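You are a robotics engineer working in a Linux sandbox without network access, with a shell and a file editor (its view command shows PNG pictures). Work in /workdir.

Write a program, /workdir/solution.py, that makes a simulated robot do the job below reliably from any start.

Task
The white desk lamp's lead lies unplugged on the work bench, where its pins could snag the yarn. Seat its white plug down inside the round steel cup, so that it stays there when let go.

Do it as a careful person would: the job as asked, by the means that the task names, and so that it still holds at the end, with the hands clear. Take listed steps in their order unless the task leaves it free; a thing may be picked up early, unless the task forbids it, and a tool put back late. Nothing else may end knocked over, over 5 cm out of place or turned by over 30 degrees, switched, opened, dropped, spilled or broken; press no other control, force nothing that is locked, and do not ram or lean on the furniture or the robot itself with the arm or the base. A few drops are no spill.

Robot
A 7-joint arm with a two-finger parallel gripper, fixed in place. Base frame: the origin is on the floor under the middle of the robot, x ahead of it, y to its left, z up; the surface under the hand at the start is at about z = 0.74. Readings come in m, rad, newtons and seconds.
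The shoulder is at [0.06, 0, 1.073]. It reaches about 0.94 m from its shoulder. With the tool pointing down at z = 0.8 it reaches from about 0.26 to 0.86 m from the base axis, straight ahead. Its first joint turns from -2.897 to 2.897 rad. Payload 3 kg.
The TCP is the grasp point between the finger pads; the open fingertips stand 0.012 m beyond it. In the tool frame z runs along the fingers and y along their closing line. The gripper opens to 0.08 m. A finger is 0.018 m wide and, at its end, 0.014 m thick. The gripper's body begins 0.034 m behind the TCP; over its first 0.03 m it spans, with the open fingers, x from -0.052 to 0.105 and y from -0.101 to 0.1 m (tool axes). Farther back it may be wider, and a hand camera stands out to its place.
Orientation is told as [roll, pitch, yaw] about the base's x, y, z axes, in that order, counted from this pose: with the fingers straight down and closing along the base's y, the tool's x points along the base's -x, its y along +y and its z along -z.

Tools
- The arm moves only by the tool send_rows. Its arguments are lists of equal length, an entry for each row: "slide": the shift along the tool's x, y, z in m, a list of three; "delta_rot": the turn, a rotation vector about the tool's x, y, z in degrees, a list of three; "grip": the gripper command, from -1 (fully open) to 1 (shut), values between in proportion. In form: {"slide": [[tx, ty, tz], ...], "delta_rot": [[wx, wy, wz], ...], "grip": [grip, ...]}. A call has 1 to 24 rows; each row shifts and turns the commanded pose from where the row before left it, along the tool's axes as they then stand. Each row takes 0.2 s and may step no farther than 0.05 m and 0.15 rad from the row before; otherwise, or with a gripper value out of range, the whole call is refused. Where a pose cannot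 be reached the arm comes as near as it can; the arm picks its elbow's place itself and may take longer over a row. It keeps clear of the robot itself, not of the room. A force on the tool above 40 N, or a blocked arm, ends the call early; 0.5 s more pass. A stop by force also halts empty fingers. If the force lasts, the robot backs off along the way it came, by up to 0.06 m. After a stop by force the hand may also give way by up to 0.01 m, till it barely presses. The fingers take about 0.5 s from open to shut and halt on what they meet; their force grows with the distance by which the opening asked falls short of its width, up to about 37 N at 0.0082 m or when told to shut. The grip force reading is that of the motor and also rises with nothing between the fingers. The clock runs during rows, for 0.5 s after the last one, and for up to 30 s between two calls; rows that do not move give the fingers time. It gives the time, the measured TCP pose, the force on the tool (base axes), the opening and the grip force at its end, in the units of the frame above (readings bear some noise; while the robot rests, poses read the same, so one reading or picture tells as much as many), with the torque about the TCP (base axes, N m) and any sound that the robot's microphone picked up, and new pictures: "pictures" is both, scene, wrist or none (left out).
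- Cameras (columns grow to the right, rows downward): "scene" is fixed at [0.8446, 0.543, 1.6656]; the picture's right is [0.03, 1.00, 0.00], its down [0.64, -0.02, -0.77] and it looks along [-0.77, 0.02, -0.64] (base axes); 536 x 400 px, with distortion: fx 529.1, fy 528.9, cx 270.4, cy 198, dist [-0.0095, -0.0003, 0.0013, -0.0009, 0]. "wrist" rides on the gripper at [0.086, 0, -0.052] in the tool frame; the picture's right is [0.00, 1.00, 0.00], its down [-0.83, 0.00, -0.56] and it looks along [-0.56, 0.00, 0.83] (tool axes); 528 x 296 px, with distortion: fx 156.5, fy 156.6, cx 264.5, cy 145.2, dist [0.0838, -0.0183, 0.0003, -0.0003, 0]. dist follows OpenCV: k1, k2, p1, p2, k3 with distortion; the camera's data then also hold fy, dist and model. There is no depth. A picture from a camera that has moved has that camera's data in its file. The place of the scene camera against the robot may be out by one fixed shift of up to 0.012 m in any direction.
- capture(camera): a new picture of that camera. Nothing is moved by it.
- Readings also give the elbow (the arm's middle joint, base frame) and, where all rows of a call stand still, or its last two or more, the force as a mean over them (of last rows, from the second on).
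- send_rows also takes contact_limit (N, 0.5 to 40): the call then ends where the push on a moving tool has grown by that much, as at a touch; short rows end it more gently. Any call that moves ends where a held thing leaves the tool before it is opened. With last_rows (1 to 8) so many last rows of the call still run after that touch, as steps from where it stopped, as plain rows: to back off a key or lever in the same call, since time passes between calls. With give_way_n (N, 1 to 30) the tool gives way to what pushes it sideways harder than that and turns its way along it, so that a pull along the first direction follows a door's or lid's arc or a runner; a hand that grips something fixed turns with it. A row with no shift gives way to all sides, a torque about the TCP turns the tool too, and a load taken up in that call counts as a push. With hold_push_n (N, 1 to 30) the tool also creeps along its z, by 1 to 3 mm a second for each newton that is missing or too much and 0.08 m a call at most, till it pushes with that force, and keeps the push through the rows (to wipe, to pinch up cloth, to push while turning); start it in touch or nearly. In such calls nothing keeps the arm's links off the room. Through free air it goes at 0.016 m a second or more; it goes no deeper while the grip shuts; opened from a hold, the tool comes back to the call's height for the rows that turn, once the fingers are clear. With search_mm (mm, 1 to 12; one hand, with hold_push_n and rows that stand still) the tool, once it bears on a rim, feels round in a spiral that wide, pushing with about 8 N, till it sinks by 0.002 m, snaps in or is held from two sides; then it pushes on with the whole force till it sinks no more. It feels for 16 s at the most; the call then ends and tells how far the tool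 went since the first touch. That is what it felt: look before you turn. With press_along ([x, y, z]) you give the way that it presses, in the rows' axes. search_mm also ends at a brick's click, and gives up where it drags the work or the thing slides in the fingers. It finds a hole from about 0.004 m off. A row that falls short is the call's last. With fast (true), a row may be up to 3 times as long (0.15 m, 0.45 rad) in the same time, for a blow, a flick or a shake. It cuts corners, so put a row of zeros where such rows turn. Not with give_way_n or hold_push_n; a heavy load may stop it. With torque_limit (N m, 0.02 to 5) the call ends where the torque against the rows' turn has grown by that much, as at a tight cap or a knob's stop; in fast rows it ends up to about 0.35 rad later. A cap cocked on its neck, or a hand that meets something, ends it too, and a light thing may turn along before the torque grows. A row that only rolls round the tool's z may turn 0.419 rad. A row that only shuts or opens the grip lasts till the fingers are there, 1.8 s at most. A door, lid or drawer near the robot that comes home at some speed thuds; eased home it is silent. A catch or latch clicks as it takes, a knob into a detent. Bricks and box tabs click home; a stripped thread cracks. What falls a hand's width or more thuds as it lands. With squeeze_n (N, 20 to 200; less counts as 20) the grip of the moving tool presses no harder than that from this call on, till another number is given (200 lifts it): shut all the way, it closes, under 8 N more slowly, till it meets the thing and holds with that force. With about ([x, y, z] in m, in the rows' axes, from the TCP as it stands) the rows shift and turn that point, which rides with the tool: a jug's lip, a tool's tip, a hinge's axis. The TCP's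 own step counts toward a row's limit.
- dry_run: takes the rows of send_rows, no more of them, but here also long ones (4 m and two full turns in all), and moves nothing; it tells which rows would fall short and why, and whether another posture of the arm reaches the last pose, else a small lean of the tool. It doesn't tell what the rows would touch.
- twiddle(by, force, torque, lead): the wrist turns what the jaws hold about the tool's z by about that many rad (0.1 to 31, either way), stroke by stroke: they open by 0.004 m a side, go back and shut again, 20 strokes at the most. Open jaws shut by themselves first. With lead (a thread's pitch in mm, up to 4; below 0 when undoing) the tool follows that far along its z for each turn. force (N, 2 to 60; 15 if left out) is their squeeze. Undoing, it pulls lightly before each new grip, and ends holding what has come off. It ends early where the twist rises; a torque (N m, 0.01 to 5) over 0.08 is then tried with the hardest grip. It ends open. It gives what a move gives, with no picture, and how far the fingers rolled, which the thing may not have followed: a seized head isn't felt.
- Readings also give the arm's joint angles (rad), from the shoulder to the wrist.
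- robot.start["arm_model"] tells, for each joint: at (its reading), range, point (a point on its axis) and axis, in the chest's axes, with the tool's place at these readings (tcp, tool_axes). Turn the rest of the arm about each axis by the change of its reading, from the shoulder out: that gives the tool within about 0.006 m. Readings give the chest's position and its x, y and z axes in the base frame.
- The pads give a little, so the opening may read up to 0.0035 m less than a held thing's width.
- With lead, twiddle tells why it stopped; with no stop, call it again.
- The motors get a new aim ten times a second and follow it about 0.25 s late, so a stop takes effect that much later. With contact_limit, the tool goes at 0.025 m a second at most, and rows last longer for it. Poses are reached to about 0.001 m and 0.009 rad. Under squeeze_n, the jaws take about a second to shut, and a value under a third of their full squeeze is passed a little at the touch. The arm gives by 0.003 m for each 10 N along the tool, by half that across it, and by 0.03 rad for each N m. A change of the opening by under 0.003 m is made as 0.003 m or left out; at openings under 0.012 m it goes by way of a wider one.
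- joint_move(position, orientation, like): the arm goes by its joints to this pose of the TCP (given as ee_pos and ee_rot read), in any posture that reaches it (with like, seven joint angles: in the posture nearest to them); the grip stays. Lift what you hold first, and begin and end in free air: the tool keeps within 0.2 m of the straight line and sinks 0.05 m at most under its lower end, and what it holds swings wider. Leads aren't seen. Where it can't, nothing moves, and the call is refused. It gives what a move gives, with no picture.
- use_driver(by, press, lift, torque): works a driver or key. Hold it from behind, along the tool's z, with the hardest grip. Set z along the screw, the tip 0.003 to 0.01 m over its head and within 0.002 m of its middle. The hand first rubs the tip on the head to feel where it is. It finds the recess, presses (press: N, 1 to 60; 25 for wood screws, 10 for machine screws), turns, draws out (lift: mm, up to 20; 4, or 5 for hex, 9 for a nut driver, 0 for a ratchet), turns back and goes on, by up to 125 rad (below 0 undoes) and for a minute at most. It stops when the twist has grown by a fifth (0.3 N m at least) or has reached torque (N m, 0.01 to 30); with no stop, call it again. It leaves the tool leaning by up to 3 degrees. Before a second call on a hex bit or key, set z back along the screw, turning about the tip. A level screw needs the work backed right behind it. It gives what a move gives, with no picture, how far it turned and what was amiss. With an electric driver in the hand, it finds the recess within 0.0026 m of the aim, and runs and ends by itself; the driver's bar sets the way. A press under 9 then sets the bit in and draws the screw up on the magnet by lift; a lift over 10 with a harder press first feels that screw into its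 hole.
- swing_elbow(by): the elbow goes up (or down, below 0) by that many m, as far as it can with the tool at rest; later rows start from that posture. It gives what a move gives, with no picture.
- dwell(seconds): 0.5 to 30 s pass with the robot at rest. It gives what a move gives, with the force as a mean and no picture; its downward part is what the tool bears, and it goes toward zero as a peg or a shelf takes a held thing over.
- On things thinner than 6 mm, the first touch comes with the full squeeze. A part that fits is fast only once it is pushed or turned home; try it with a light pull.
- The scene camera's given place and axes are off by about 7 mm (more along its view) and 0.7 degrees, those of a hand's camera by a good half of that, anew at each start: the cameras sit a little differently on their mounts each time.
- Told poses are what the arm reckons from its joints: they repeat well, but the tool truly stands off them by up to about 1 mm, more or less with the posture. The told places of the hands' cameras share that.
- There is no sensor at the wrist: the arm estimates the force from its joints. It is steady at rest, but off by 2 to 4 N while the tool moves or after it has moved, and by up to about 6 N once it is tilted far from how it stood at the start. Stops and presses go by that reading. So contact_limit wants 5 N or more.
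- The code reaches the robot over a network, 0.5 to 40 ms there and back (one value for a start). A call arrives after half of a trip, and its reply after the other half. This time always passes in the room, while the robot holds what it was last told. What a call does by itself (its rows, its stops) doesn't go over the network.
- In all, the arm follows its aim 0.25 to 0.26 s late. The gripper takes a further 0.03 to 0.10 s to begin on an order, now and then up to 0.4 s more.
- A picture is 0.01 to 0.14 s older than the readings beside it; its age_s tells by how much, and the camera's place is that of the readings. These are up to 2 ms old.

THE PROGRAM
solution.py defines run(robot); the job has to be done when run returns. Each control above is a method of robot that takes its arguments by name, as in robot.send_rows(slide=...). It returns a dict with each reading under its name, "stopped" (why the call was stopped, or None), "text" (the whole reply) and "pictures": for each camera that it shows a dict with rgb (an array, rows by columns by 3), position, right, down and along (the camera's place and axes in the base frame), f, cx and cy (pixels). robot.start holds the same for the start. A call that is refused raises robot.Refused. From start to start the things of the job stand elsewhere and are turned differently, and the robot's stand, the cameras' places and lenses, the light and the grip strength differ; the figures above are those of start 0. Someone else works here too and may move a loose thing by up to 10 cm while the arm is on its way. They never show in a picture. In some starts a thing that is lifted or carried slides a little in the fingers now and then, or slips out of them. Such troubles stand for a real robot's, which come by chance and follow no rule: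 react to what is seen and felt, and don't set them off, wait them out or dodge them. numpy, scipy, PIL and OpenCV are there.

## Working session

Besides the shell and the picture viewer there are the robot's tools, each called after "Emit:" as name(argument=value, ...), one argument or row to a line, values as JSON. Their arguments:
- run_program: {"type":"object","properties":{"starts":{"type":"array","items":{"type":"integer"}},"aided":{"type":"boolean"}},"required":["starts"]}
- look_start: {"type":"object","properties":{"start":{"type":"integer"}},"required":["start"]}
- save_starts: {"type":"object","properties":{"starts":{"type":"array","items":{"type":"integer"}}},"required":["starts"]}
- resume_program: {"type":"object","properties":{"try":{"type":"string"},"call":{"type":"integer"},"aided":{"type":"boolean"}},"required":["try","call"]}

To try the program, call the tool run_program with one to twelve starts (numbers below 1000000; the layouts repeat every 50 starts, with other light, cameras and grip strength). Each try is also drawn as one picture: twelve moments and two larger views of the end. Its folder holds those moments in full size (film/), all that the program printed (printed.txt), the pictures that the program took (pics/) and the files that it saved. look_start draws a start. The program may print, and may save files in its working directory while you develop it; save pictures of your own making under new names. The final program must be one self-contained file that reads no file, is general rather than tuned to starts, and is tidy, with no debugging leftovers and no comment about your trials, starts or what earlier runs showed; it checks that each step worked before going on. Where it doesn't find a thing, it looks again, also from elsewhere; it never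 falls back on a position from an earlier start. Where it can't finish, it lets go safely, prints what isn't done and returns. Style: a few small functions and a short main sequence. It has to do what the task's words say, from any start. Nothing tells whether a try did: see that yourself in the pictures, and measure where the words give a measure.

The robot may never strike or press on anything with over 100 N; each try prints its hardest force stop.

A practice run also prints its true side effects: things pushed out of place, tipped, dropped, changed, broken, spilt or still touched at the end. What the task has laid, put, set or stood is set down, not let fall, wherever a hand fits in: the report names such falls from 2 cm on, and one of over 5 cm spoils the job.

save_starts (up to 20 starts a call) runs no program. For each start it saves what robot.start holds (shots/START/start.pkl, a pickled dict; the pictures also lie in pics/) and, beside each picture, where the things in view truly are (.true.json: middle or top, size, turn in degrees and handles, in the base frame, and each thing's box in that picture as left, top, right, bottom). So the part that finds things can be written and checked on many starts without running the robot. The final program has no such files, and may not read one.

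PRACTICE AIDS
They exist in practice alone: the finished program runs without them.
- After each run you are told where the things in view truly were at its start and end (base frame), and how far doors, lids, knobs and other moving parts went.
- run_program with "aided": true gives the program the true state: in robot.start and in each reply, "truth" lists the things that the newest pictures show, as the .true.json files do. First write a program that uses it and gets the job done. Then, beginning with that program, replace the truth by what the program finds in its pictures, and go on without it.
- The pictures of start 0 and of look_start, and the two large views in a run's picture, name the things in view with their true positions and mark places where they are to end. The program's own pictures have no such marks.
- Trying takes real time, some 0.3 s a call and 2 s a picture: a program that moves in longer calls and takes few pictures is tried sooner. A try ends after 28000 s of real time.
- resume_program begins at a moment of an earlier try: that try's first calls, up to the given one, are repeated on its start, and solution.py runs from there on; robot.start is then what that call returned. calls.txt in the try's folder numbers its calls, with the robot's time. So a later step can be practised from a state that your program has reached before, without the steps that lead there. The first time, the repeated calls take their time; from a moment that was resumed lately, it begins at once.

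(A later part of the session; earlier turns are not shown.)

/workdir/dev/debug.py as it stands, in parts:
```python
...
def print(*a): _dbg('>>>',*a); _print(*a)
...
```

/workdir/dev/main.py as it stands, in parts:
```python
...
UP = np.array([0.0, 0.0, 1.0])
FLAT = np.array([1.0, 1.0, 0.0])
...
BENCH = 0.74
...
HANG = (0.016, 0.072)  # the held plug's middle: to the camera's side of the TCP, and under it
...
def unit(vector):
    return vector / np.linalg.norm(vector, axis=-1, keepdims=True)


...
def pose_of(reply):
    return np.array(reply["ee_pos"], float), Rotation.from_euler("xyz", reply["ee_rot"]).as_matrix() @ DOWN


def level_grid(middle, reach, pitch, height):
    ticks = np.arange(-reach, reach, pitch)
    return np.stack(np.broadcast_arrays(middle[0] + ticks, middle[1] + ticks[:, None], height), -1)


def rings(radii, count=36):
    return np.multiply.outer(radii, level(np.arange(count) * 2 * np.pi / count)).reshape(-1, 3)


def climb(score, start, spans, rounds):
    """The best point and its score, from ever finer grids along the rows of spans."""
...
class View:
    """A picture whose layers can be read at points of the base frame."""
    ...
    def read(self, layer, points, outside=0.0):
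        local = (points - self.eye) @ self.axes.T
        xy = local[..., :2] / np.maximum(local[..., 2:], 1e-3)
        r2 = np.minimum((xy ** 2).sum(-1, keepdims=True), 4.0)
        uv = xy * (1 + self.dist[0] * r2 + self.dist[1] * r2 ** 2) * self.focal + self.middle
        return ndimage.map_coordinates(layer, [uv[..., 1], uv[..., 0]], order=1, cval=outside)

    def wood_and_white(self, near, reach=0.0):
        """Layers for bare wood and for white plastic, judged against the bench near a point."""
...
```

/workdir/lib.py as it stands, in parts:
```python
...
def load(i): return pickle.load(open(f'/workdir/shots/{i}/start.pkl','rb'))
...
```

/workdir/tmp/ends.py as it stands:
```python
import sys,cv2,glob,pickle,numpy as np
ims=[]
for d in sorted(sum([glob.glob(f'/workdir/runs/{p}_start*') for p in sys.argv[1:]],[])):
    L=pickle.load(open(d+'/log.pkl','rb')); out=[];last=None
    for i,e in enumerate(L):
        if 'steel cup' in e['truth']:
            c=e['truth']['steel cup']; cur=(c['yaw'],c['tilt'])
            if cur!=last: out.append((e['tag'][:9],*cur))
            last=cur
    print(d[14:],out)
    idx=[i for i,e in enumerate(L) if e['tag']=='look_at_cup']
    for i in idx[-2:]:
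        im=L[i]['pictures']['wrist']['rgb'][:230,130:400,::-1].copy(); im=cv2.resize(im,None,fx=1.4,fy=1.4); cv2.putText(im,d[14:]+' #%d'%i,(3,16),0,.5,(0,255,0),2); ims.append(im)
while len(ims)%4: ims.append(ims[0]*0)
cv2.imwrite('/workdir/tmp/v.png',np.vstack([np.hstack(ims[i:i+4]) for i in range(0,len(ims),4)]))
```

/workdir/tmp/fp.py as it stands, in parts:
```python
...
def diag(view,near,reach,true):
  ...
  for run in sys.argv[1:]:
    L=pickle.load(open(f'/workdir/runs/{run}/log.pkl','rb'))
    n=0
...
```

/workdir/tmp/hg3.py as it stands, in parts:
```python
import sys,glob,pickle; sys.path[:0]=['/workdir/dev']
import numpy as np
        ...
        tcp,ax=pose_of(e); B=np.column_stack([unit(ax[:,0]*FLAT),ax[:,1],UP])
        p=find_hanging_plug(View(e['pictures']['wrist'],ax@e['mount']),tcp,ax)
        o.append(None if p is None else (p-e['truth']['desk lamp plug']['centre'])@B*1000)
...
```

```bash
cd /workdir; python tmp/ret.py 033; python tmp/ends.py 033; for s in 0 27 52; do echo == $s; sed -n '/look_at_plug/,$p' runs/033_start$s/dbg.txt | head -48 | cut -c1-170; done
```

```text
033_start0 carry 122 mm at 82 lamp at 94 outward 83 way out ['None', 'None', 'None', 'None', 'None', 'None', 'None', 'None', 'None', 'None', 'None', 'None', 'None', 'None'] end off mm [ 1. -1.] tilt 0 plug z 0.76 turned 1 3
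033_start105 carry 108 mm at 76 lamp at 87 outward 87 way out ['72', '65'] end off mm [2. 0.] tilt 0 plug z 0.792 turned -3 2
033_start27 carry 81 mm at 91 lamp at 93 outward 89 way out ['None', 'None', 'None', 'None', 'None', 'None', 'None', 'None', 'None', 'None', 'None', 'None'] end off mm [   1. -112.] tilt 0 plug z 0.76 turned -1 2
033_start29 carry 82 mm at 77 lamp at 79 outward 98 way out ['60', '60'] end off mm [ 1. -1.] tilt 0 plug z 0.791 turned -1 2
033_start51 carry 122 mm at 85 lamp at 78 outward 97 way out ['65', '62'] end off mm [ 1. -3.] tilt 0 plug z 0.794 turned -1 2
033_start52 carry 121 mm at 80 lamp at 95 outward 84 way out ['None', 'None', 'None', 'None', 'None', 'None', 'None', 'None', 'None', 'None', 'None', 'None', 'None', 'None'] end off mm [ 1. -4.] tilt 0 plug z 0.76 turned 4 3
033_start55 carry 104 mm at 79 lamp at 88 outward 86 way out ['68', '70'] end off mm [-2. -9.] tilt 0 plug z 0.793 turned 5 2
033_start65 carry 92 mm at 71 lamp at 67 outward 98 way out ['60', '55'] end off mm [-3.  2.] tilt 0 plug z 0.794 turned 0 2
033_start0 [('get_ready', -174.0, 0), ('look_at_c', -173.0, 0)]
033_start105 [('get_ready', 4.0, 0), ('look_at_c', 2.0, 0), ('look_at_c', 1.0, 0)]
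033_start27 [('get_ready', -37.0, 0), ('look_at_c', -38.0, 0)]
033_start29 [('start', 134.0, 0), ('look_into', 133.0, 0)]
033_start51 [('get_ready', -178.0, 0), ('look_at_c', -179.0, 0)]
033_start52 [('get_ready', -165.0, 0), ('look_at_c', -161.0, 0)]
033_start55 [('get_ready', 4.0, 0), ('look_into', 3.0, 0), ('look_at_c', 9.0, 0)]
033_start65 [('get_ready', -87.0, 0)]
== 0
#8 look_at_plug t=51.2 tcp [0.1409, 0.6072, 0.9542] plug [0.11, 0.734, 0.761] 15 cup [0.127 0.524 0.798] 0
     find_plug err mm [-0.1  2.2  5. ]
     find_cup None
    ! touch_down pick_up t 59.3 [0.1474, 0.6886, 0.7543] F [1.7, -2.5, 0.8] w 0.0239 stopped in row 8: the force on the tool changed by as much as was aske 
#9 aim_plug t=71.9 tcp [0.1229, 0.5391, 0.9814] plug [0.129, 0.523, 0.91] 87 cup [0.127 0.524 0.798] 0
     find_hanging_plug None
     find_cup err mm [-0.2  1. ]
    ! move lay_back t 80.3 [0.1458, 0.6905, 0.7694] F [-0.6, -1.5, 15.8] w 0.0053 None 
>>> Trouble: the arm does not reach its goal
#10 look_into_cup t=88.9 tcp [0.1318, 0.5636, 0.9404] plug [0.109, 0.651, 0.756] 45 cup [0.127 0.524 0.798] 0
     find_cup err mm [-0.4  0.8]
     way out None
#11 look_into_cup t=91.5 tcp [0.1588, 0.5497, 0.9393] plug [0.109, 0.651, 0.756] 45 cup [0.127 0.524 0.798] 0
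     find_cup err mm [-0.2  0.2]
     way out None
#12 survey t=94.4 tcp [0.0905, 0.4337, 1.0798] plug [0.109, 0.651, 0.756] 45 cup [0.127 0.524 0.798] 0
     find_cup err mm [ 0.5 -0.8]
     find_plug err mm [ 0.1 -1.1 10. ]
#13 look_at_cup t=98.6 tcp [0.1233, 0.4934, 0.9657] plug [0.109, 0.651, 0.756] 45 cup [0.127 0.524 0.798] 0
     find_cup err mm [-0.2  0.1]
#14 shift_cup t=100.5 tcp [0.1255, 0.5121, 0.8998] plug [0.109, 0.651, 0.756] 45 cup [0.127 0.524 0.798] 0
     find_cup err mm [0.2 1.1]
    ! touch_down shift_cup t 111.8 [0.0672, 0.4335, 0.8399] F [-0.8, -1.9, 1.0] w 0.0676 stopped in row 5: the force on the tool changed by as much as was aske 
#15 look_at_cup t=118.8 tcp [0.0674, 0.4035, 0.9643] plug [0.109, 0.651, 0.756] 45 cup [0.067 0.432 0.798] 0
     find_cup err mm [-0.4  0.6]
#16 survey t=121.0 tcp [0.0866, 0.3591, 1.0798] plug [0.109, 0.651, 0.756] 45 cup [0.067 0.432 0.798] 0
     find_cup err mm [-0.2 -0.6]
     find_plug err mm [ 0.5  0.4 10. ]
#17 look_at_plug t=128.1 tcp [0.1732, 0.5319, 0.9549] plug [0.109, 0.651, 0.756] 45 cup [0.067 0.432 0.798] 0
     find_plug None
>>> Trouble: the plug is not seen from close by
#18 look_into_cup t=133.6 tcp [0.0673, 0.4711, 0.9405] plug [0.109, 0.651, 0.756] 45 cup [0.067 0.432 0.798] 0
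     find_cup err mm [-0.2 -0.4]
     way out None
#19 look_into_cup t=136.3 tcp [0.096, 0.4602, 0.9397] plug [0.109, 0.651, 0.756] 45 cup [0.067 0.432 0.798] 0
     find_cup err mm [-0.2  0.1]
     way out None
#20 survey t=138.9 tcp [0.088, 0.3593, 1.0804] plug [0.109, 0.651, 0.756] 45 cup [0.067 0.432 0.798] 0
     find_cup err mm [ 0.2 -0.9]
     find_plug err mm [ 0.8 -0.1 10. ]
#21 look_at_plug t=145.2 tcp [0.1747, 0.5322, 0.9552] plug [0.109, 0.651, 0.756] 45 cup [0.067 0.432 0.798] 0
     find_plug None
>>> Trouble: the plug is not seen from close by
#22 look_into_cup t=150.4 tcp [0.0674, 0.4708, 0.9407] plug [0.109, 0.651, 0.756] 45 cup [0.067 0.432 0.798] 0
     find_cup err mm [-1.1  1.2]
     way out None
#23 look_into_cup t=153.1 tcp [0.0945, 0.4618, 0.9397] plug [0.109, 0.651, 0.756] 45 cup [0.067 0.432 0.798] 0
     find_cup err mm [-0.4  0.6]
== 27
#8 look_at_plug t=35.3 tcp [0.0967, 0.6514, 0.9542] plug [0.06, 0.784, 0.761] 15 cup [0.073 0.547 0.798] 0
     find_plug err mm [ 1.1 -1.3  5. ]
     find_cup None
    ! touch_down pick_up t 43.4 [0.0977, 0.7344, 0.7528] F [-0.2, -1.3, -0.4] w 0.0244 stopped in row 8: the force on the tool changed by as much as was aske 
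#9 aim_plug t=55.7 tcp [0.0677, 0.5596, 0.9805] plug [0.075, 0.546, 0.91] 88 cup [0.073 0.547 0.798] 0
     find_hanging_plug err mm [-8.6 -3.6 -3.8]
     find_cup err mm [ 0.2 -2.2]
#10 aim_plug t=57.5 tcp [0.0746, 0.5621, 0.9793] plug [0.078, 0.547, 0.909] 85 cup [0.073 0.547 0.798] 0
     find_hanging_plug None
     find_cup err mm [ 0.  -1.5]
>>> Trouble: the plug is not seen under the fingers
#11 look_into_cup t=73.5 tcp [0.0739, 0.5838, 0.9393] plug [0.104, 0.734, 0.76] 90 cup [0.073 0.547 0.798] 0
     find_cup err mm [ 0.  -2.6]
     way out None
#12 look_into_cup t=76.2 tcp [0.1025, 0.5716, 0.9403] plug [0.104, 0.734, 0.76] 90 cup [0.073 0.547 0.798] 0
     find_cup err mm [-1.  -2.6]
     way out None
#13 survey t=78.9 tcp [0.0621, 0.4608, 1.0803] plug [0.104, 0.734, 0.76] 90 cup [0.073 0.547 0.798] 0
     find_cup err mm [ 0.9 -3.1]
     find_plug None
#14 survey t=80.4 tcp [0.0621, 0.4608, 1.0802] plug [0.104, 0.734, 0.76] 90 cup [0.073 0.547 0.798] 0
     find_plug err mm [-8.8  3.7  6. ]
#15 look_at_cup t=84.0 tcp [0.0728, 0.5133, 0.9651] plug [0.104, 0.734, 0.76] 90 cup [0.073 0.547 0.798] 0
     find_cup err mm [ 0.2 -2.6]
#16 shift_cup t=85.9 tcp [0.073, 0.5325, 0.8999] plug [0.104, 0.734, 0.76] 90 cup [0.073 0.547 0.798] 0
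     find_cup err mm [ 0.2 -1.9]
#17 look_at_cup t=101.1 tcp [0.0727, 0.4842, 0.9654] plug [0.104, 0.734, 0.76] 90 cup [0.073 0.516 0.798] 0
     find_cup err mm [ 1.1 -1.8]
#18 survey t=103.4 tcp [0.0803, 0.4378, 1.0796] plug [0.104, 0.734, 0.76] 90 cup [0.073 0.516 0.798] 0
     find_cup err mm [ 1.6 -1.9]
     find_plug None
#19 survey t=104.8 tcp [0.0803, 0.4378, 1.0795] plug [0.104, 0.734, 0.76] 90 cup [0.073 0.516 0.798] 0
     find_plug err mm [-8.4  3.9  6. ]
>>> Trouble: the arm does not reach its goal
#20 look_into_cup t=117.3 tcp [0.0761, 0.5539, 0.9403] plug [0.104, 0.734, 0.76] 90 cup [0.073 0.516 0.798] 0
     find_cup err mm [ 1.1 -1.6]
     way out None
#21 look_into_cup t=120.0 tcp [0.1035, 0.5413, 0.9402] plug [0.104, 0.734, 0.76] 90 cup [0.073 0.516 0.798] 0
     find_cup err mm [-0.2 -1.6]
     way out None
#22 survey t=122.7 tcp [0.0809, 0.4388, 1.0803] plug [0.104, 0.734, 0.76] 90 cup [0.073 0.516 0.798] 0
     find_cup err mm [ 1.6 -3.1]
     find_plug None
#23 survey t=124.2 tcp [0.0809, 0.4388, 1.0803] plug [0.104, 0.734, 0.76] 90 cup [0.073 0.516 0.798] 0
     find_plug err mm [-8.9  3.7  6. ]
>>> Trouble: the arm does not reach its goal
#24 look_into_cup t=136.1 tcp [0.0759, 0.5537, 0.9404] plug [0.104, 0.734, 0.76] 90 cup [0.073 0.516 0.798] 0
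     find_cup err mm [ 0.9 -1.5]
== 52
#8 look_at_plug t=51.7 tcp [0.1412, 0.7063, 0.9555] plug [0.11, 0.834, 0.761] 15 cup [0.128 0.606 0.798] 0
     find_plug err mm [ 0.6 -0.1  5. ]
     find_cup None
#9 aim_plug t=72.4 tcp [0.1236, 0.6193, 0.9815] plug [0.129, 0.602, 0.91] 86 cup [0.128 0.606 0.798] 0
     find_hanging_plug err mm [-9.4 -1.  -9. ]
     find_cup err mm [ 0.9 -1.6]
#10 aim_plug t=74.2 tcp [0.1319, 0.6224, 0.9849] plug [0.136, 0.605, 0.914] 85 cup [0.128 0.606 0.798] 0
     find_hanging_plug err mm [-11.   -1.9  -7.9]
     find_cup err mm [ 0.9 -1.9]
#11 aim_plug t=76.1 tcp [0.1364, 0.6231, 0.9693] plug [0.136, 0.605, 0.899] 81 cup [0.128 0.606 0.798] 0
     find_hanging_plug None
     find_cup err mm [ 0.9 -0.9]
    ! move lay_back t 85.8 [0.1469, 0.7889, 0.7695] F [-2.6, -1.2, 17.4] w 0.005 None 
>>> Trouble: the arm does not reach its goal
#12 look_into_cup t=94.8 tcp [0.132, 0.6439, 0.939] plug [0.114, 0.742, 0.756] 45 cup [0.128 0.606 0.798] 0
     find_cup err mm [ 0.7 -1.7]
     way out None
#13 look_into_cup t=97.4 tcp [0.1604, 0.63, 0.9398] plug [0.114, 0.742, 0.756] 45 cup [0.128 0.606 0.798] 0
     find_cup err mm [ 0.2 -1.4]
     way out None
#14 survey t=100.2 tcp [0.0876, 0.4592, 1.0804] plug [0.114, 0.742, 0.756] 45 cup [0.128 0.606 0.798] 0
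     find_cup err mm [ 0.4 -1.7]
     find_plug None
#15 survey t=101.7 tcp [0.0876, 0.4592, 1.0804] plug [0.114, 0.742, 0.756] 45 cup [0.128 0.606 0.798] 0
     find_plug None
#16 survey t=104.4 tcp [0.2375, 0.3138, 1.0802] plug [0.114, 0.742, 0.756] 45 cup [0.128 0.606 0.798] 0
     find_plug None
#17 survey t=105.3 tcp [0.2375, 0.3138, 1.0802] plug [0.114, 0.742, 0.756] 45 cup [0.128 0.606 0.798] 0
     find_plug None
#18 survey t=109.4 tcp [-0.0248, 0.3495, 1.0795] plug [0.114, 0.742, 0.756] 45 cup [0.128 0.606 0.798] 0
     find_plug None
#19 survey t=110.3 tcp [-0.0247, 0.3495, 1.0795] plug [0.114, 0.742, 0.756] 45 cup [0.128 0.606 0.798] 0
     find_plug None
#20 survey t=114.2 tcp [0.3214, 0.2474, 1.0794] plug [0.114, 0.742, 0.756] 45 cup [0.128 0.606 0.744] None
     find_plug None
#21 survey t=115.1 tcp [0.3214, 0.2474, 1.0794] plug [0.114, 0.742, 0.756] 45 cup [0.128 0.606 0.744] None
     find_plug None
#22 survey t=118.5 tcp [0.0462, 0.3588, 1.0805] plug [0.114, 0.742, 0.756] 45 cup [0.128 0.606 0.798] 0
     find_plug err mm [-7.2 -3.3 10. ]
#23 look_at_cup t=122.9 tcp [0.1257, 0.5747, 0.9662] plug [0.114, 0.742, 0.756] 45 cup [0.128 0.606 0.798] 0
     find_cup err mm [ 0.6 -1.4]
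#24 shift_cup t=124.7 tcp [0.1278, 0.5925, 0.9002] plug [0.114, 0.742, 0.756] 45 cup [0.128 0.606 0.798] 0
     find_cup err mm [ 0.9 -1.8]
    ! touch_down shift_cup t 134.8 [0.1185, 0.515, 0.8455] F [-1.4, -0.6, 1.4] w 0.0691 stopped in row 4: the force on the tool changed by as much as was aske 
#25 look_at_cup t=141.6 tcp [0.1149, 0.4851, 0.9654] plug [0.114, 0.742, 0.756] 45 cup [0.119 0.524 0.798] 0
     find_cup err mm [ 0.1 -2.4]
#26 survey t=143.9 tcp [0.0871, 0.4394, 1.0795] plug [0.114, 0.742, 0.756] 45 cup [0.119 0.524 0.798] 0
     find_cup err mm [-0.1 -2. ]
```

View /workdir/tmp/v.png

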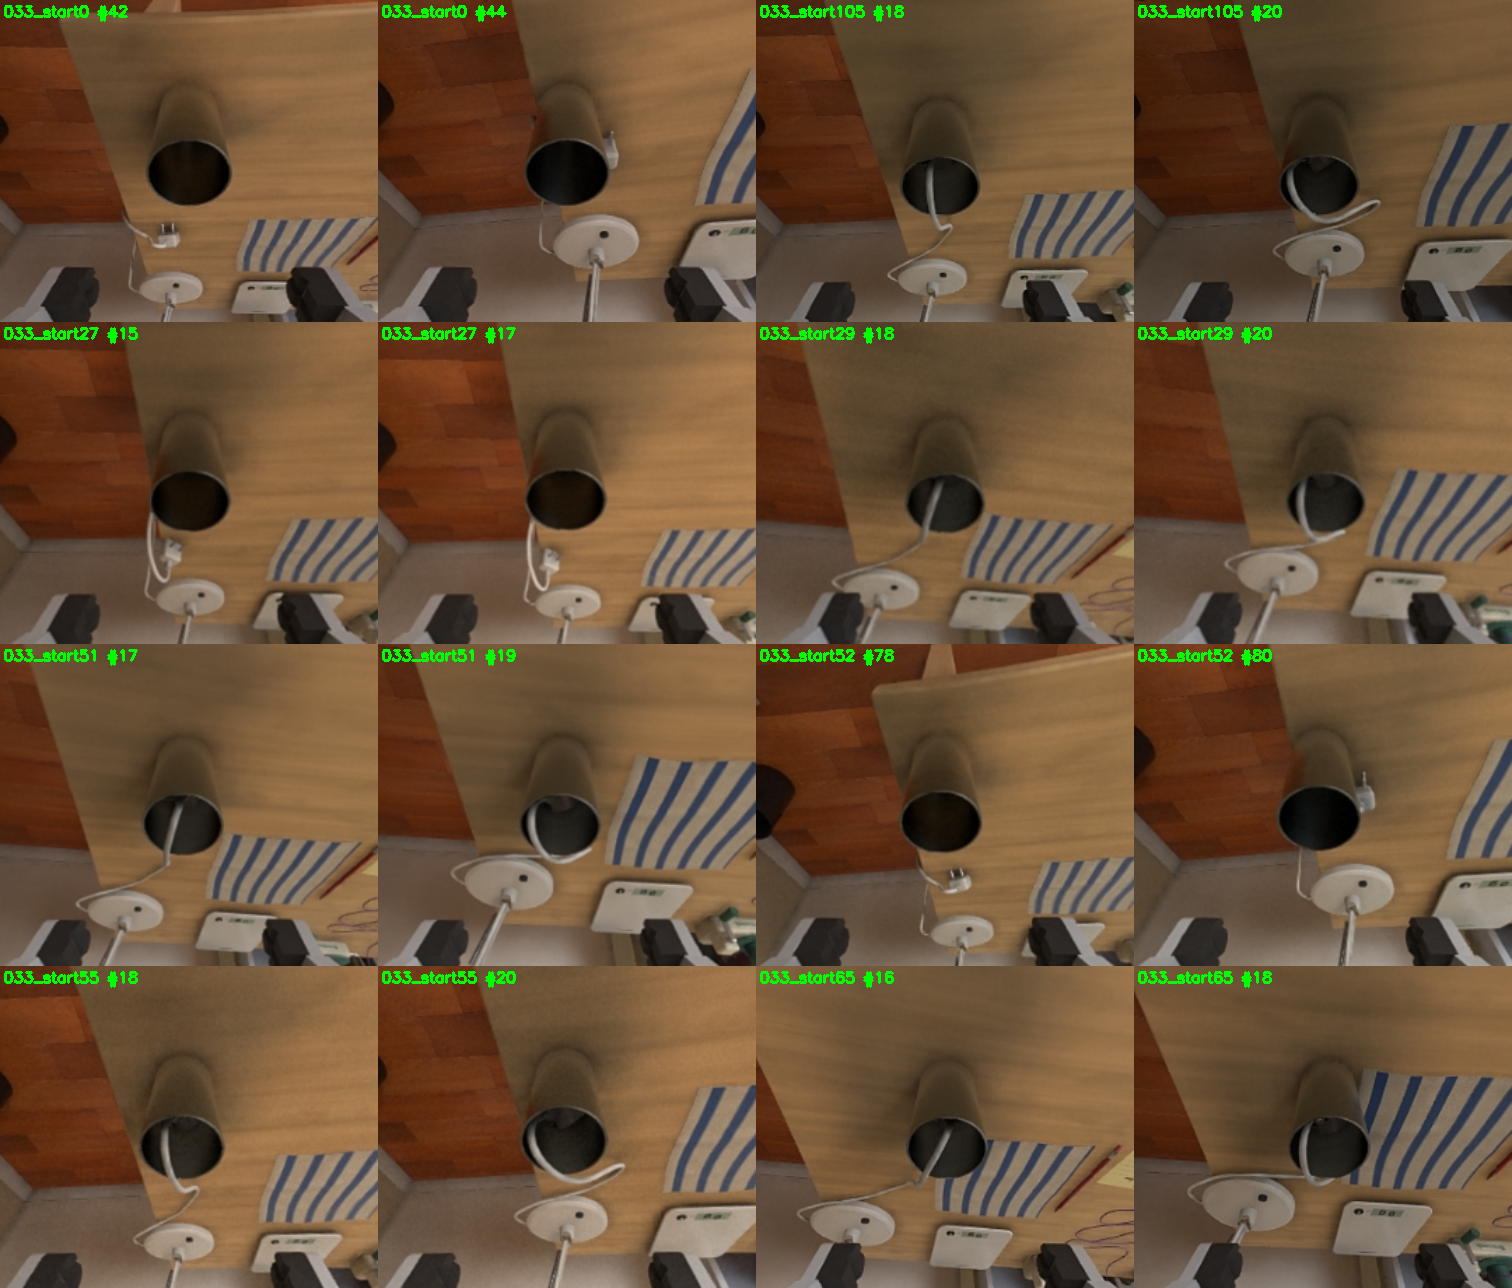

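```bash
cd /workdir; cat > tmp/hv.py <<'EOF'
import sys,pickle,cv2,numpy as np
sys.path.insert(0,'/workdir/dev'); from main import *
ims=[]
for a in sys.argv[1:]:
    run,idx=a.split(':'); L=pickle.load(open(f'/workdir/runs/{run}/log.pkl','rb'))
    for i in idx.split(','):
        e=L[int(i)]; tcp,axes=pose_of(e); v=View(e['pictures']['wrist'],axes@e['mount']); _,white=v.wood_and_white(tcp)
        im=e['pictures']['wrist']['rgb'][...,::-1]; c=lambda x: cv2.resize(x[70:230,195:335],None,fx=2.6,fy=2.6,interpolation=cv2.INTER_CUBIC)
        im=np.hstack([c(im),c(cv2.cvtColor(np.uint8(white*255),cv2.COLOR_GRAY2BGR))]); cv2.putText(im,run+' #'+i,(3,16),0,.55,(0,255,0),2); ims.append(im)
while len(ims)%2: ims.append(ims[0]*0)
cv2.imwrite('/workdir/tmp/v.png',np.vstack([np.hstack(ims[i:i+2]) for i in range(0,len(ims),2)]))
EOF
python tmp/hv.py 033_start0:9 033_start27:10 033_start52:10,11 028_start0:9 028_start52:10; cat tmp/hg3.py | head -60
```

```text
import sys,glob,pickle; sys.path[:0]=['/workdir/dev']
import numpy as np
from main import *
np.set_printoptions(precision=1,suppress=True)
for f in sorted(glob.glob('/workdir/runs/02[13]*/log.pkl')):
    L=pickle.load(open(f,'rb')); o=[]
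    es=[e for e in L if e['tag']=='aim_plug']
    for e in es[:1]+es[-1:]+[e for e in L if e['tag']=='lower_plug'][-1:]:
        tcp,ax=pose_of(e); B=np.column_stack([unit(ax[:,0]*FLAT),ax[:,1],UP])
        p=find_hanging_plug(View(e['pictures']['wrist'],ax@e['mount']),tcp,ax)
        o.append(None if p is None else (p-e['truth']['desk lamp plug']['centre'])@B*1000)
    print(f[14:-8].ljust(13),*o)
```

View /workdir/tmp/v.png

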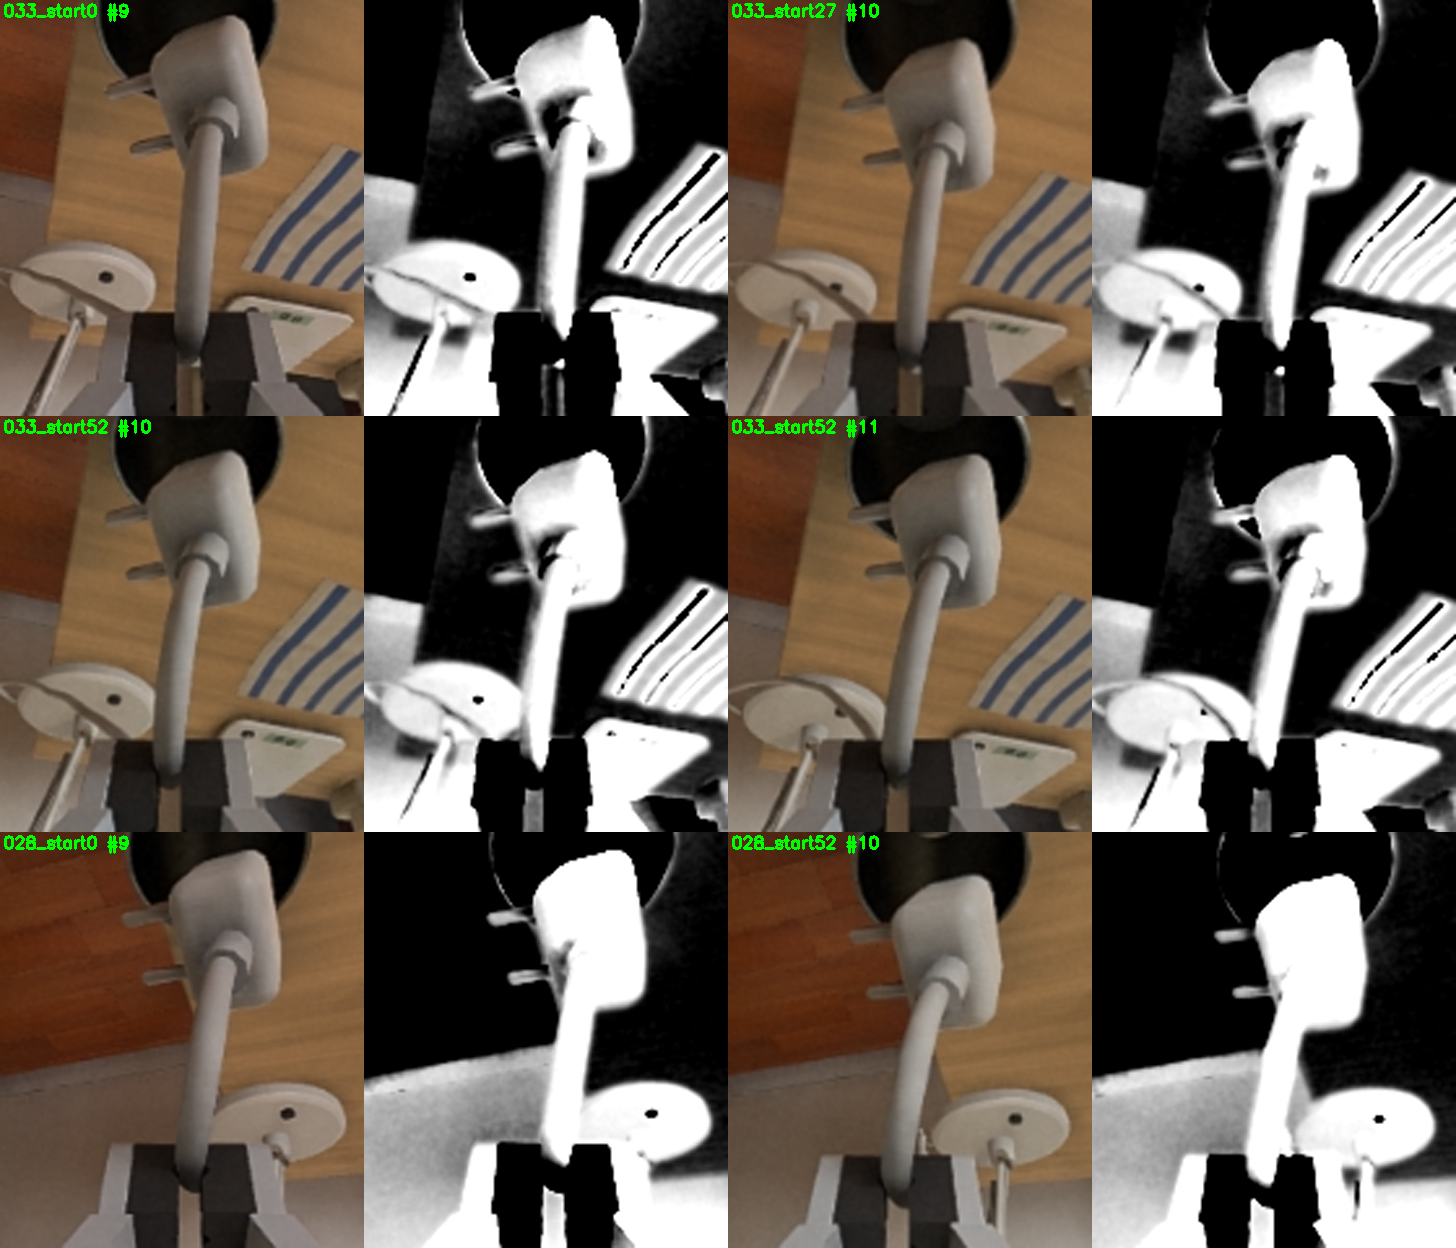

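```bash
cd /workdir; cat > tmp/hg4.py <<'EOF'
import sys,glob,pickle,os; sys.path[:0]=['/workdir/dev']
import numpy as np
from main import *
from multiprocessing import Pool
np.set_printoptions(precision=2,suppress=True,linewidth=200)
def layers(self,near):
    points = level_grid(near, 0.3, 0.01, BENCH)
    light, warmth, tint = (self.read(layer, points) for layer in (self.light, self.warmth, self.tint))
    bench = (tint > 0.035) & (warmth > 0.4) & (warmth < 1.0) & (light > 4.2)
    light, warmth = (np.median(light[bench]), np.median(warmth[bench])) if bench.sum() > 20 else (4.7, 0.7)
    return warmth - self.warmth, self.light - light
def finder(view,tcp,axes,dark,mode,wcore=1.0):
    ahead = unit(axes[:, 0] * FLAT)
    expected = tcp + HANG[0] * ahead - HANG[1] * UP
    plane = np.array([axes[:, 1], np.cross(unit(expected - view.eye), axes[:, 1])])
    paler,lighter=layers(view,tcp)
    white = np.float32(np.clip(paler / 0.48, 0, 1) * (paler < 0.85) * np.clip((lighter+dark) / 0.3, 0, 1))
    ring = rings(1.0, 48)[:, :2]
    outline = ring / np.linalg.norm(ring / [0.0145, 0.022], 3, axis=1, keepdims=True)
    def fit(poses):
        turned = np.einsum("nij,kj->nki", Rotation.from_rotvec(poses * UP).as_matrix()[:, :2, :2], outline)
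        core, inner, outer = (expected + (poses[:, None, :2] + size * turned) @ plane for size in (0.45, 0.85, 1.15))
        edge = np.tanh(2 * (view.read(view.light, inner) - view.read(view.light, outer)))
        step=view.read(white, inner) - view.read(white, outer)
        c=(view.read(white, core) - 1)*wcore
        if mode=='signed': return ((edge+step)/2+c).mean(-1)
        if mode=='abs': return ((abs(edge)+step)/2+c).mean(-1)
        if mode=='none': return (step+c).mean(-1)
        if mode=='max': return (np.maximum(edge,step)+c).mean(-1)
    pose, score = climb(fit, np.array([0.01, 0.0, 0.0]), np.diag([0.025, 0.025, 0.5]), 4)
    ray = expected + pose[:2] @ plane - view.eye
    return view.eye + ray * ((expected - view.eye) @ ahead) / (ray @ ahead),score
V=[(0.6,'signed'),(0.8,'signed'),(0.8,'none'),(0.9,'none'),(1.0,'none'),(0.8,'max'),(0.9,'max'),(0.8,'abs')]
def one(f):
    out=[]
    L=pickle.load(open(f,'rb'))
    for i,e in enumerate(L):
        if 'wrist' not in e.get('pictures',{}) or 'mount' not in e: continue
        tcp,ax=pose_of(e); B=np.column_stack([unit(ax[:,0]*FLAT),ax[:,1],UP])
        t=e['truth'].get('desk lamp plug',{}).get('centre')
        pos=e['tag'] in('aim_plug','lower_plug') and t is not None and t[2]>0.82
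        if not pos and e['tag'] not in('look_into_cup','look_at_cup'): continue
        v=View(e['pictures']['wrist'],ax@e['mount']); r=[finder(v,tcp,ax,*k) for k in V]
        out.append((f[14:-8],i,e['tag'] if pos else 'neg',t and t[2],np.array([[*((p-t)@B*1000 if pos else np.zeros(3)),s] for p,s in r])))
    return out
if __name__=='__main__':
    fs=sorted(glob.glob('/workdir/runs/02[13568]*/log.pkl')+glob.glob('/workdir/runs/03[03-9]*/log.pkl'))
    R=sum(Pool(os.cpu_count()).map(one,fs),[]); pickle.dump(R,open('/workdir/tmp/hg4.pkl','wb'))
    for tag in('aim_plug','lower_plug','neg'):
        A=np.array([r[4] for r in R if r[2]==tag]); print(tag,len(A))
        for k,v in enumerate(V):
            a=A[:,k]; print('  ',v,'score pct',np.percentile(a[:,3],[0,2,10,50,98,100]),'lat',np.percentile(a[:,1],[0,5,50,95,100]),'z',np.percentile(a[:,2],[0,5,50,95,100]))
EOF
nproc; time python tmp/hg4.py
```

```text
2
aim_plug 184
   (0.6, 'signed') score pct [0.34 0.42 0.53 0.7  0.81 0.82] lat [ 6.7   7.63  9.07 10.7  11.92] z [-9.24 -7.29 -3.27 -0.65  2.15]
   (0.8, 'signed') score pct [0.49 0.51 0.57 0.69 0.8  0.81] lat [ 5.76  7.66  8.98 10.37 11.4 ] z [-9.24 -6.77 -3.04 -0.61  2.15]
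   (0.8, 'none') score pct [0.42 0.53 0.63 0.74 0.86 0.86] lat [ 5.95  7.5   8.76 10.03 10.85] z [-9.06 -5.17 -1.99  1.32  2.75]
   (0.9, 'none') score pct [0.38 0.53 0.63 0.74 0.85 0.86] lat [ 5.95  7.45  8.83 10.01 12.06] z [-9.12 -5.54 -2.01  1.04  3.44]
   (1.0, 'none') score pct [0.41 0.53 0.62 0.73 0.84 0.85] lat [ 5.95  7.47  8.87 10.09 14.8 ] z [-9.12 -5.87 -2.03  1.04  3.44]
   (0.8, 'max') score pct [0.66 0.7  0.73 0.82 0.89 0.9 ] lat [ 5.39  7.37  8.66  9.8  10.59] z [-7.35 -5.12 -1.29  1.69  3.39]
   (0.9, 'max') score pct [0.66 0.72 0.74 0.82 0.89 0.9 ] lat [ 5.39  7.36  8.66  9.82 10.52] z [-7.35 -5.24 -1.32  1.77  3.39]
   (0.8, 'abs') score pct [0.51 0.59 0.64 0.71 0.8  0.82] lat [ 5.76  7.6   8.83 10.08 10.66] z [-9.45 -6.59 -2.64 -0.24  2.15]
lower_plug 214
   (0.6, 'signed') score pct [0.49 0.58 0.71 0.82 0.91 0.92] lat [ 6.6   7.14  8.61 10.3  10.83] z [-7.14 -4.25 -0.6   7.08 16.39]
   (0.8, 'signed') score pct [0.57 0.66 0.72 0.82 0.9  0.91] lat [ 6.65  7.11  8.5  10.   10.6 ] z [-7.46 -4.2  -0.62  6.92 14.75]
   (0.8, 'none') score pct [0.57 0.65 0.71 0.82 0.9  0.91] lat [ 6.6   7.22  8.57  9.97 10.85] z [-6.78 -3.16 -0.23  7.06 14.75]
   (0.9, 'none') score pct [0.56 0.65 0.7  0.8  0.88 0.89] lat [ 6.75  7.19  8.6   9.83 10.66] z [-6.92 -3.76 -0.19  7.   13.91]
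   (1.0, 'none') score pct [0.56 0.63 0.68 0.77 0.87 0.88] lat [ 6.72  7.2   8.58  9.84 11.13] z [-6.6  -3.77 -0.28  6.73 13.35]
   (0.8, 'max') score pct [0.73 0.76 0.83 0.89 0.93 0.94] lat [ 6.23  7.02  8.25  9.91 10.33] z [-7.78 -2.27  0.65  6.95 14.75]
   (0.9, 'max') score pct [0.74 0.77 0.83 0.89 0.93 0.93] lat [ 6.23  7.06  8.24  9.87 10.33] z [-7.44 -2.27  0.59  6.89 13.91]
   (0.8, 'abs') score pct [0.61 0.67 0.73 0.82 0.9  0.91] lat [ 6.65  7.11  8.52  9.86 10.34] z [-8.44 -3.8  -0.6   7.06 15.02]
neg 288
   (0.6, 'signed') score pct [-0.76 -0.75 -0.68 -0.28  0.31  0.55] lat [0. 0. 0. 0. 0.] z [0. 0. 0. 0. 0.]
   (0.8, 'signed') score pct [-0.75 -0.71 -0.67 -0.25  0.31  0.56] lat [0. 0. 0. 0. 0.] z [0. 0. 0. 0. 0.]
   (0.8, 'none') score pct [-0.77 -0.74 -0.69 -0.28  0.38  0.72] lat [0. 0. 0. 0. 0.] z [0. 0. 0. 0. 0.]
   (0.9, 'none') score pct [-0.76 -0.74 -0.67 -0.23  0.36  0.72] lat [0. 0. 0. 0. 0.] z [0. 0. 0. 0. 0.]
   (1.0, 'none') score pct [-0.75 -0.73 -0.66 -0.11  0.35  0.71] lat [0. 0. 0. 0. 0.] z [0. 0. 0. 0. 0.]
   (0.8, 'max') score pct [-0.67 -0.63 -0.49 -0.13  0.53  0.74] lat [0. 0. 0. 0. 0.] z [0. 0. 0. 0. 0.]
   (0.9, 'max') score pct [-0.67 -0.62 -0.48 -0.07  0.53  0.74] lat [0. 0. 0. 0. 0.] z [0. 0. 0. 0. 0.]
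   (0.8, 'abs') score pct [-0.66 -0.65 -0.59 -0.19  0.36  0.67] lat [0. 0. 0. 0. 0.] z [0. 0. 0. 0. 0.]
real	7m53.246s
user	11m13.670s
sys	2m34.597s
```

```bash
cd /workdir; tail -12 runs/033_start27/dbg.txt | cut -c1-170; tail -12 runs/033_start27/calls.txt; python - <<'EOF'
import pickle,numpy as np
R=pickle.load(open('/workdir/tmp/hg4.pkl','rb'))
a=[(r[4][6,3],r[0],r[1],r[2]) for r in R if r[2]=='neg']; print(sorted(a)[-12:])
a=[(r[4][6,1],r[0],r[1],r[2]) for r in R if r[2]=='aim_plug']; print(sorted(a)[:5],sorted(a)[-5:])
for p in('028','033','030','026','025'):
    a=np.array([r[4][6] for r in R if r[2]=='aim_plug' and r[0].startswith(p)]); print(p,a.mean(0).round(2),a.std(0).round(2))
EOF
```

```text
#37 look_into_cup t=195.3 tcp [0.1039, 0.5418, 0.9407] plug [0.104, 0.734, 0.76] 90 cup [0.073 0.516 0.798] 0
     find_cup err mm [ 0.  -1.6]
     way out None
#38 survey t=198.0 tcp [0.0808, 0.4383, 1.0803] plug [0.104, 0.734, 0.76] 90 cup [0.073 0.516 0.798] 0
     find_cup err mm [ 2.  -3.3]
     find_plug None
#39 survey t=199.5 tcp [0.0808, 0.4383, 1.0803] plug [0.104, 0.734, 0.76] 90 cup [0.073 0.516 0.798] 0
     find_plug err mm [-8.8  3.7  6. ]
>>> Trouble: the arm does not reach its goal
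>>> Trouble: the arm does not reach its goal
>>> Not done: the plug is not seen to be in the cup.
>>> Not done: the cup is not back in its place.
111 191.9 s send_rows
112 192.7 s send_rows
113 194.6 s send_rows
114 195.3 s send_rows
115 197.3 s send_rows
116 198.0 s send_rows
117 199.5 s send_rows
118 204.8 s send_rows
119 205.5 s send_rows
120 206.2 s send_rows
121 207.0 s send_rows
122 207.7 s send_rows
[(np.float64(0.5073629021644592), '028_start29', 5, 'neg'), (np.float64(0.5080539584159851), '028_start29', 16, 'neg'), (np.float64(0.5161117315292358), '023_start29', 5, 'neg'), (np.float64(0.5184059143066406), '033_start29', 5, 'neg'), (np.float64(0.5200418829917908), '030_start51', 30, 'neg'), (np.float64(0.5229119658470154), '030_start51', 24, 'neg'), (np.float64(0.5339978337287903), '030_start51', 36, 'neg'), (np.float64(0.5352239012718201), '030_start51', 39, 'neg'), (np.float64(0.5467181205749512), '030_start51', 41, 'neg'), (np.float64(0.548829972743988), '030_start51', 27, 'neg'), (np.float64(0.5537905097007751), '030_start51', 33, 'neg'), (np.float64(0.7433859705924988), '021_start14', 39, 'neg')]
[(np.float64(5.392225243863847), '033_start51', 8, 'aim_plug'), (np.float64(6.259204418810604), '025_start57', 4, 'aim_plug'), (np.float64(7.039842321364404), '030_start51', 10, 'aim_plug'), (np.float64(7.166358238605776), '030_start27', 12, 'aim_plug'), (np.float64(7.204770183707313), '025_start57', 5, 'aim_plug')] [(np.float64(10.054095813297044), '026_start5', 11, 'aim_plug'), (np.float64(10.115002826325115), '033_start65', 10, 'aim_plug'), (np.float64(10.160790216306502), '021_start11', 5, 'aim_plug'), (np.float64(10.372362548270587), '026_start5', 9, 'aim_plug'), (np.float64(10.51911653324232), '026_start100', 10, 'aim_plug')]
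028 [-0.75  8.69 -1.39  0.8 ] [0.52 0.53 1.14 0.03]
033 [-0.94  8.42 -3.66  0.74] [0.76 0.89 1.61 0.02]
030 [-0.39  8.37 -0.64  0.84] [0.56 0.78 1.19 0.02]
026 [-0.39  8.72 -0.56  0.82] [0.61 0.86 1.09 0.02]
025 [-1.04  8.5  -1.99  0.8 ] [0.65 0.78 2.25 0.05]
```

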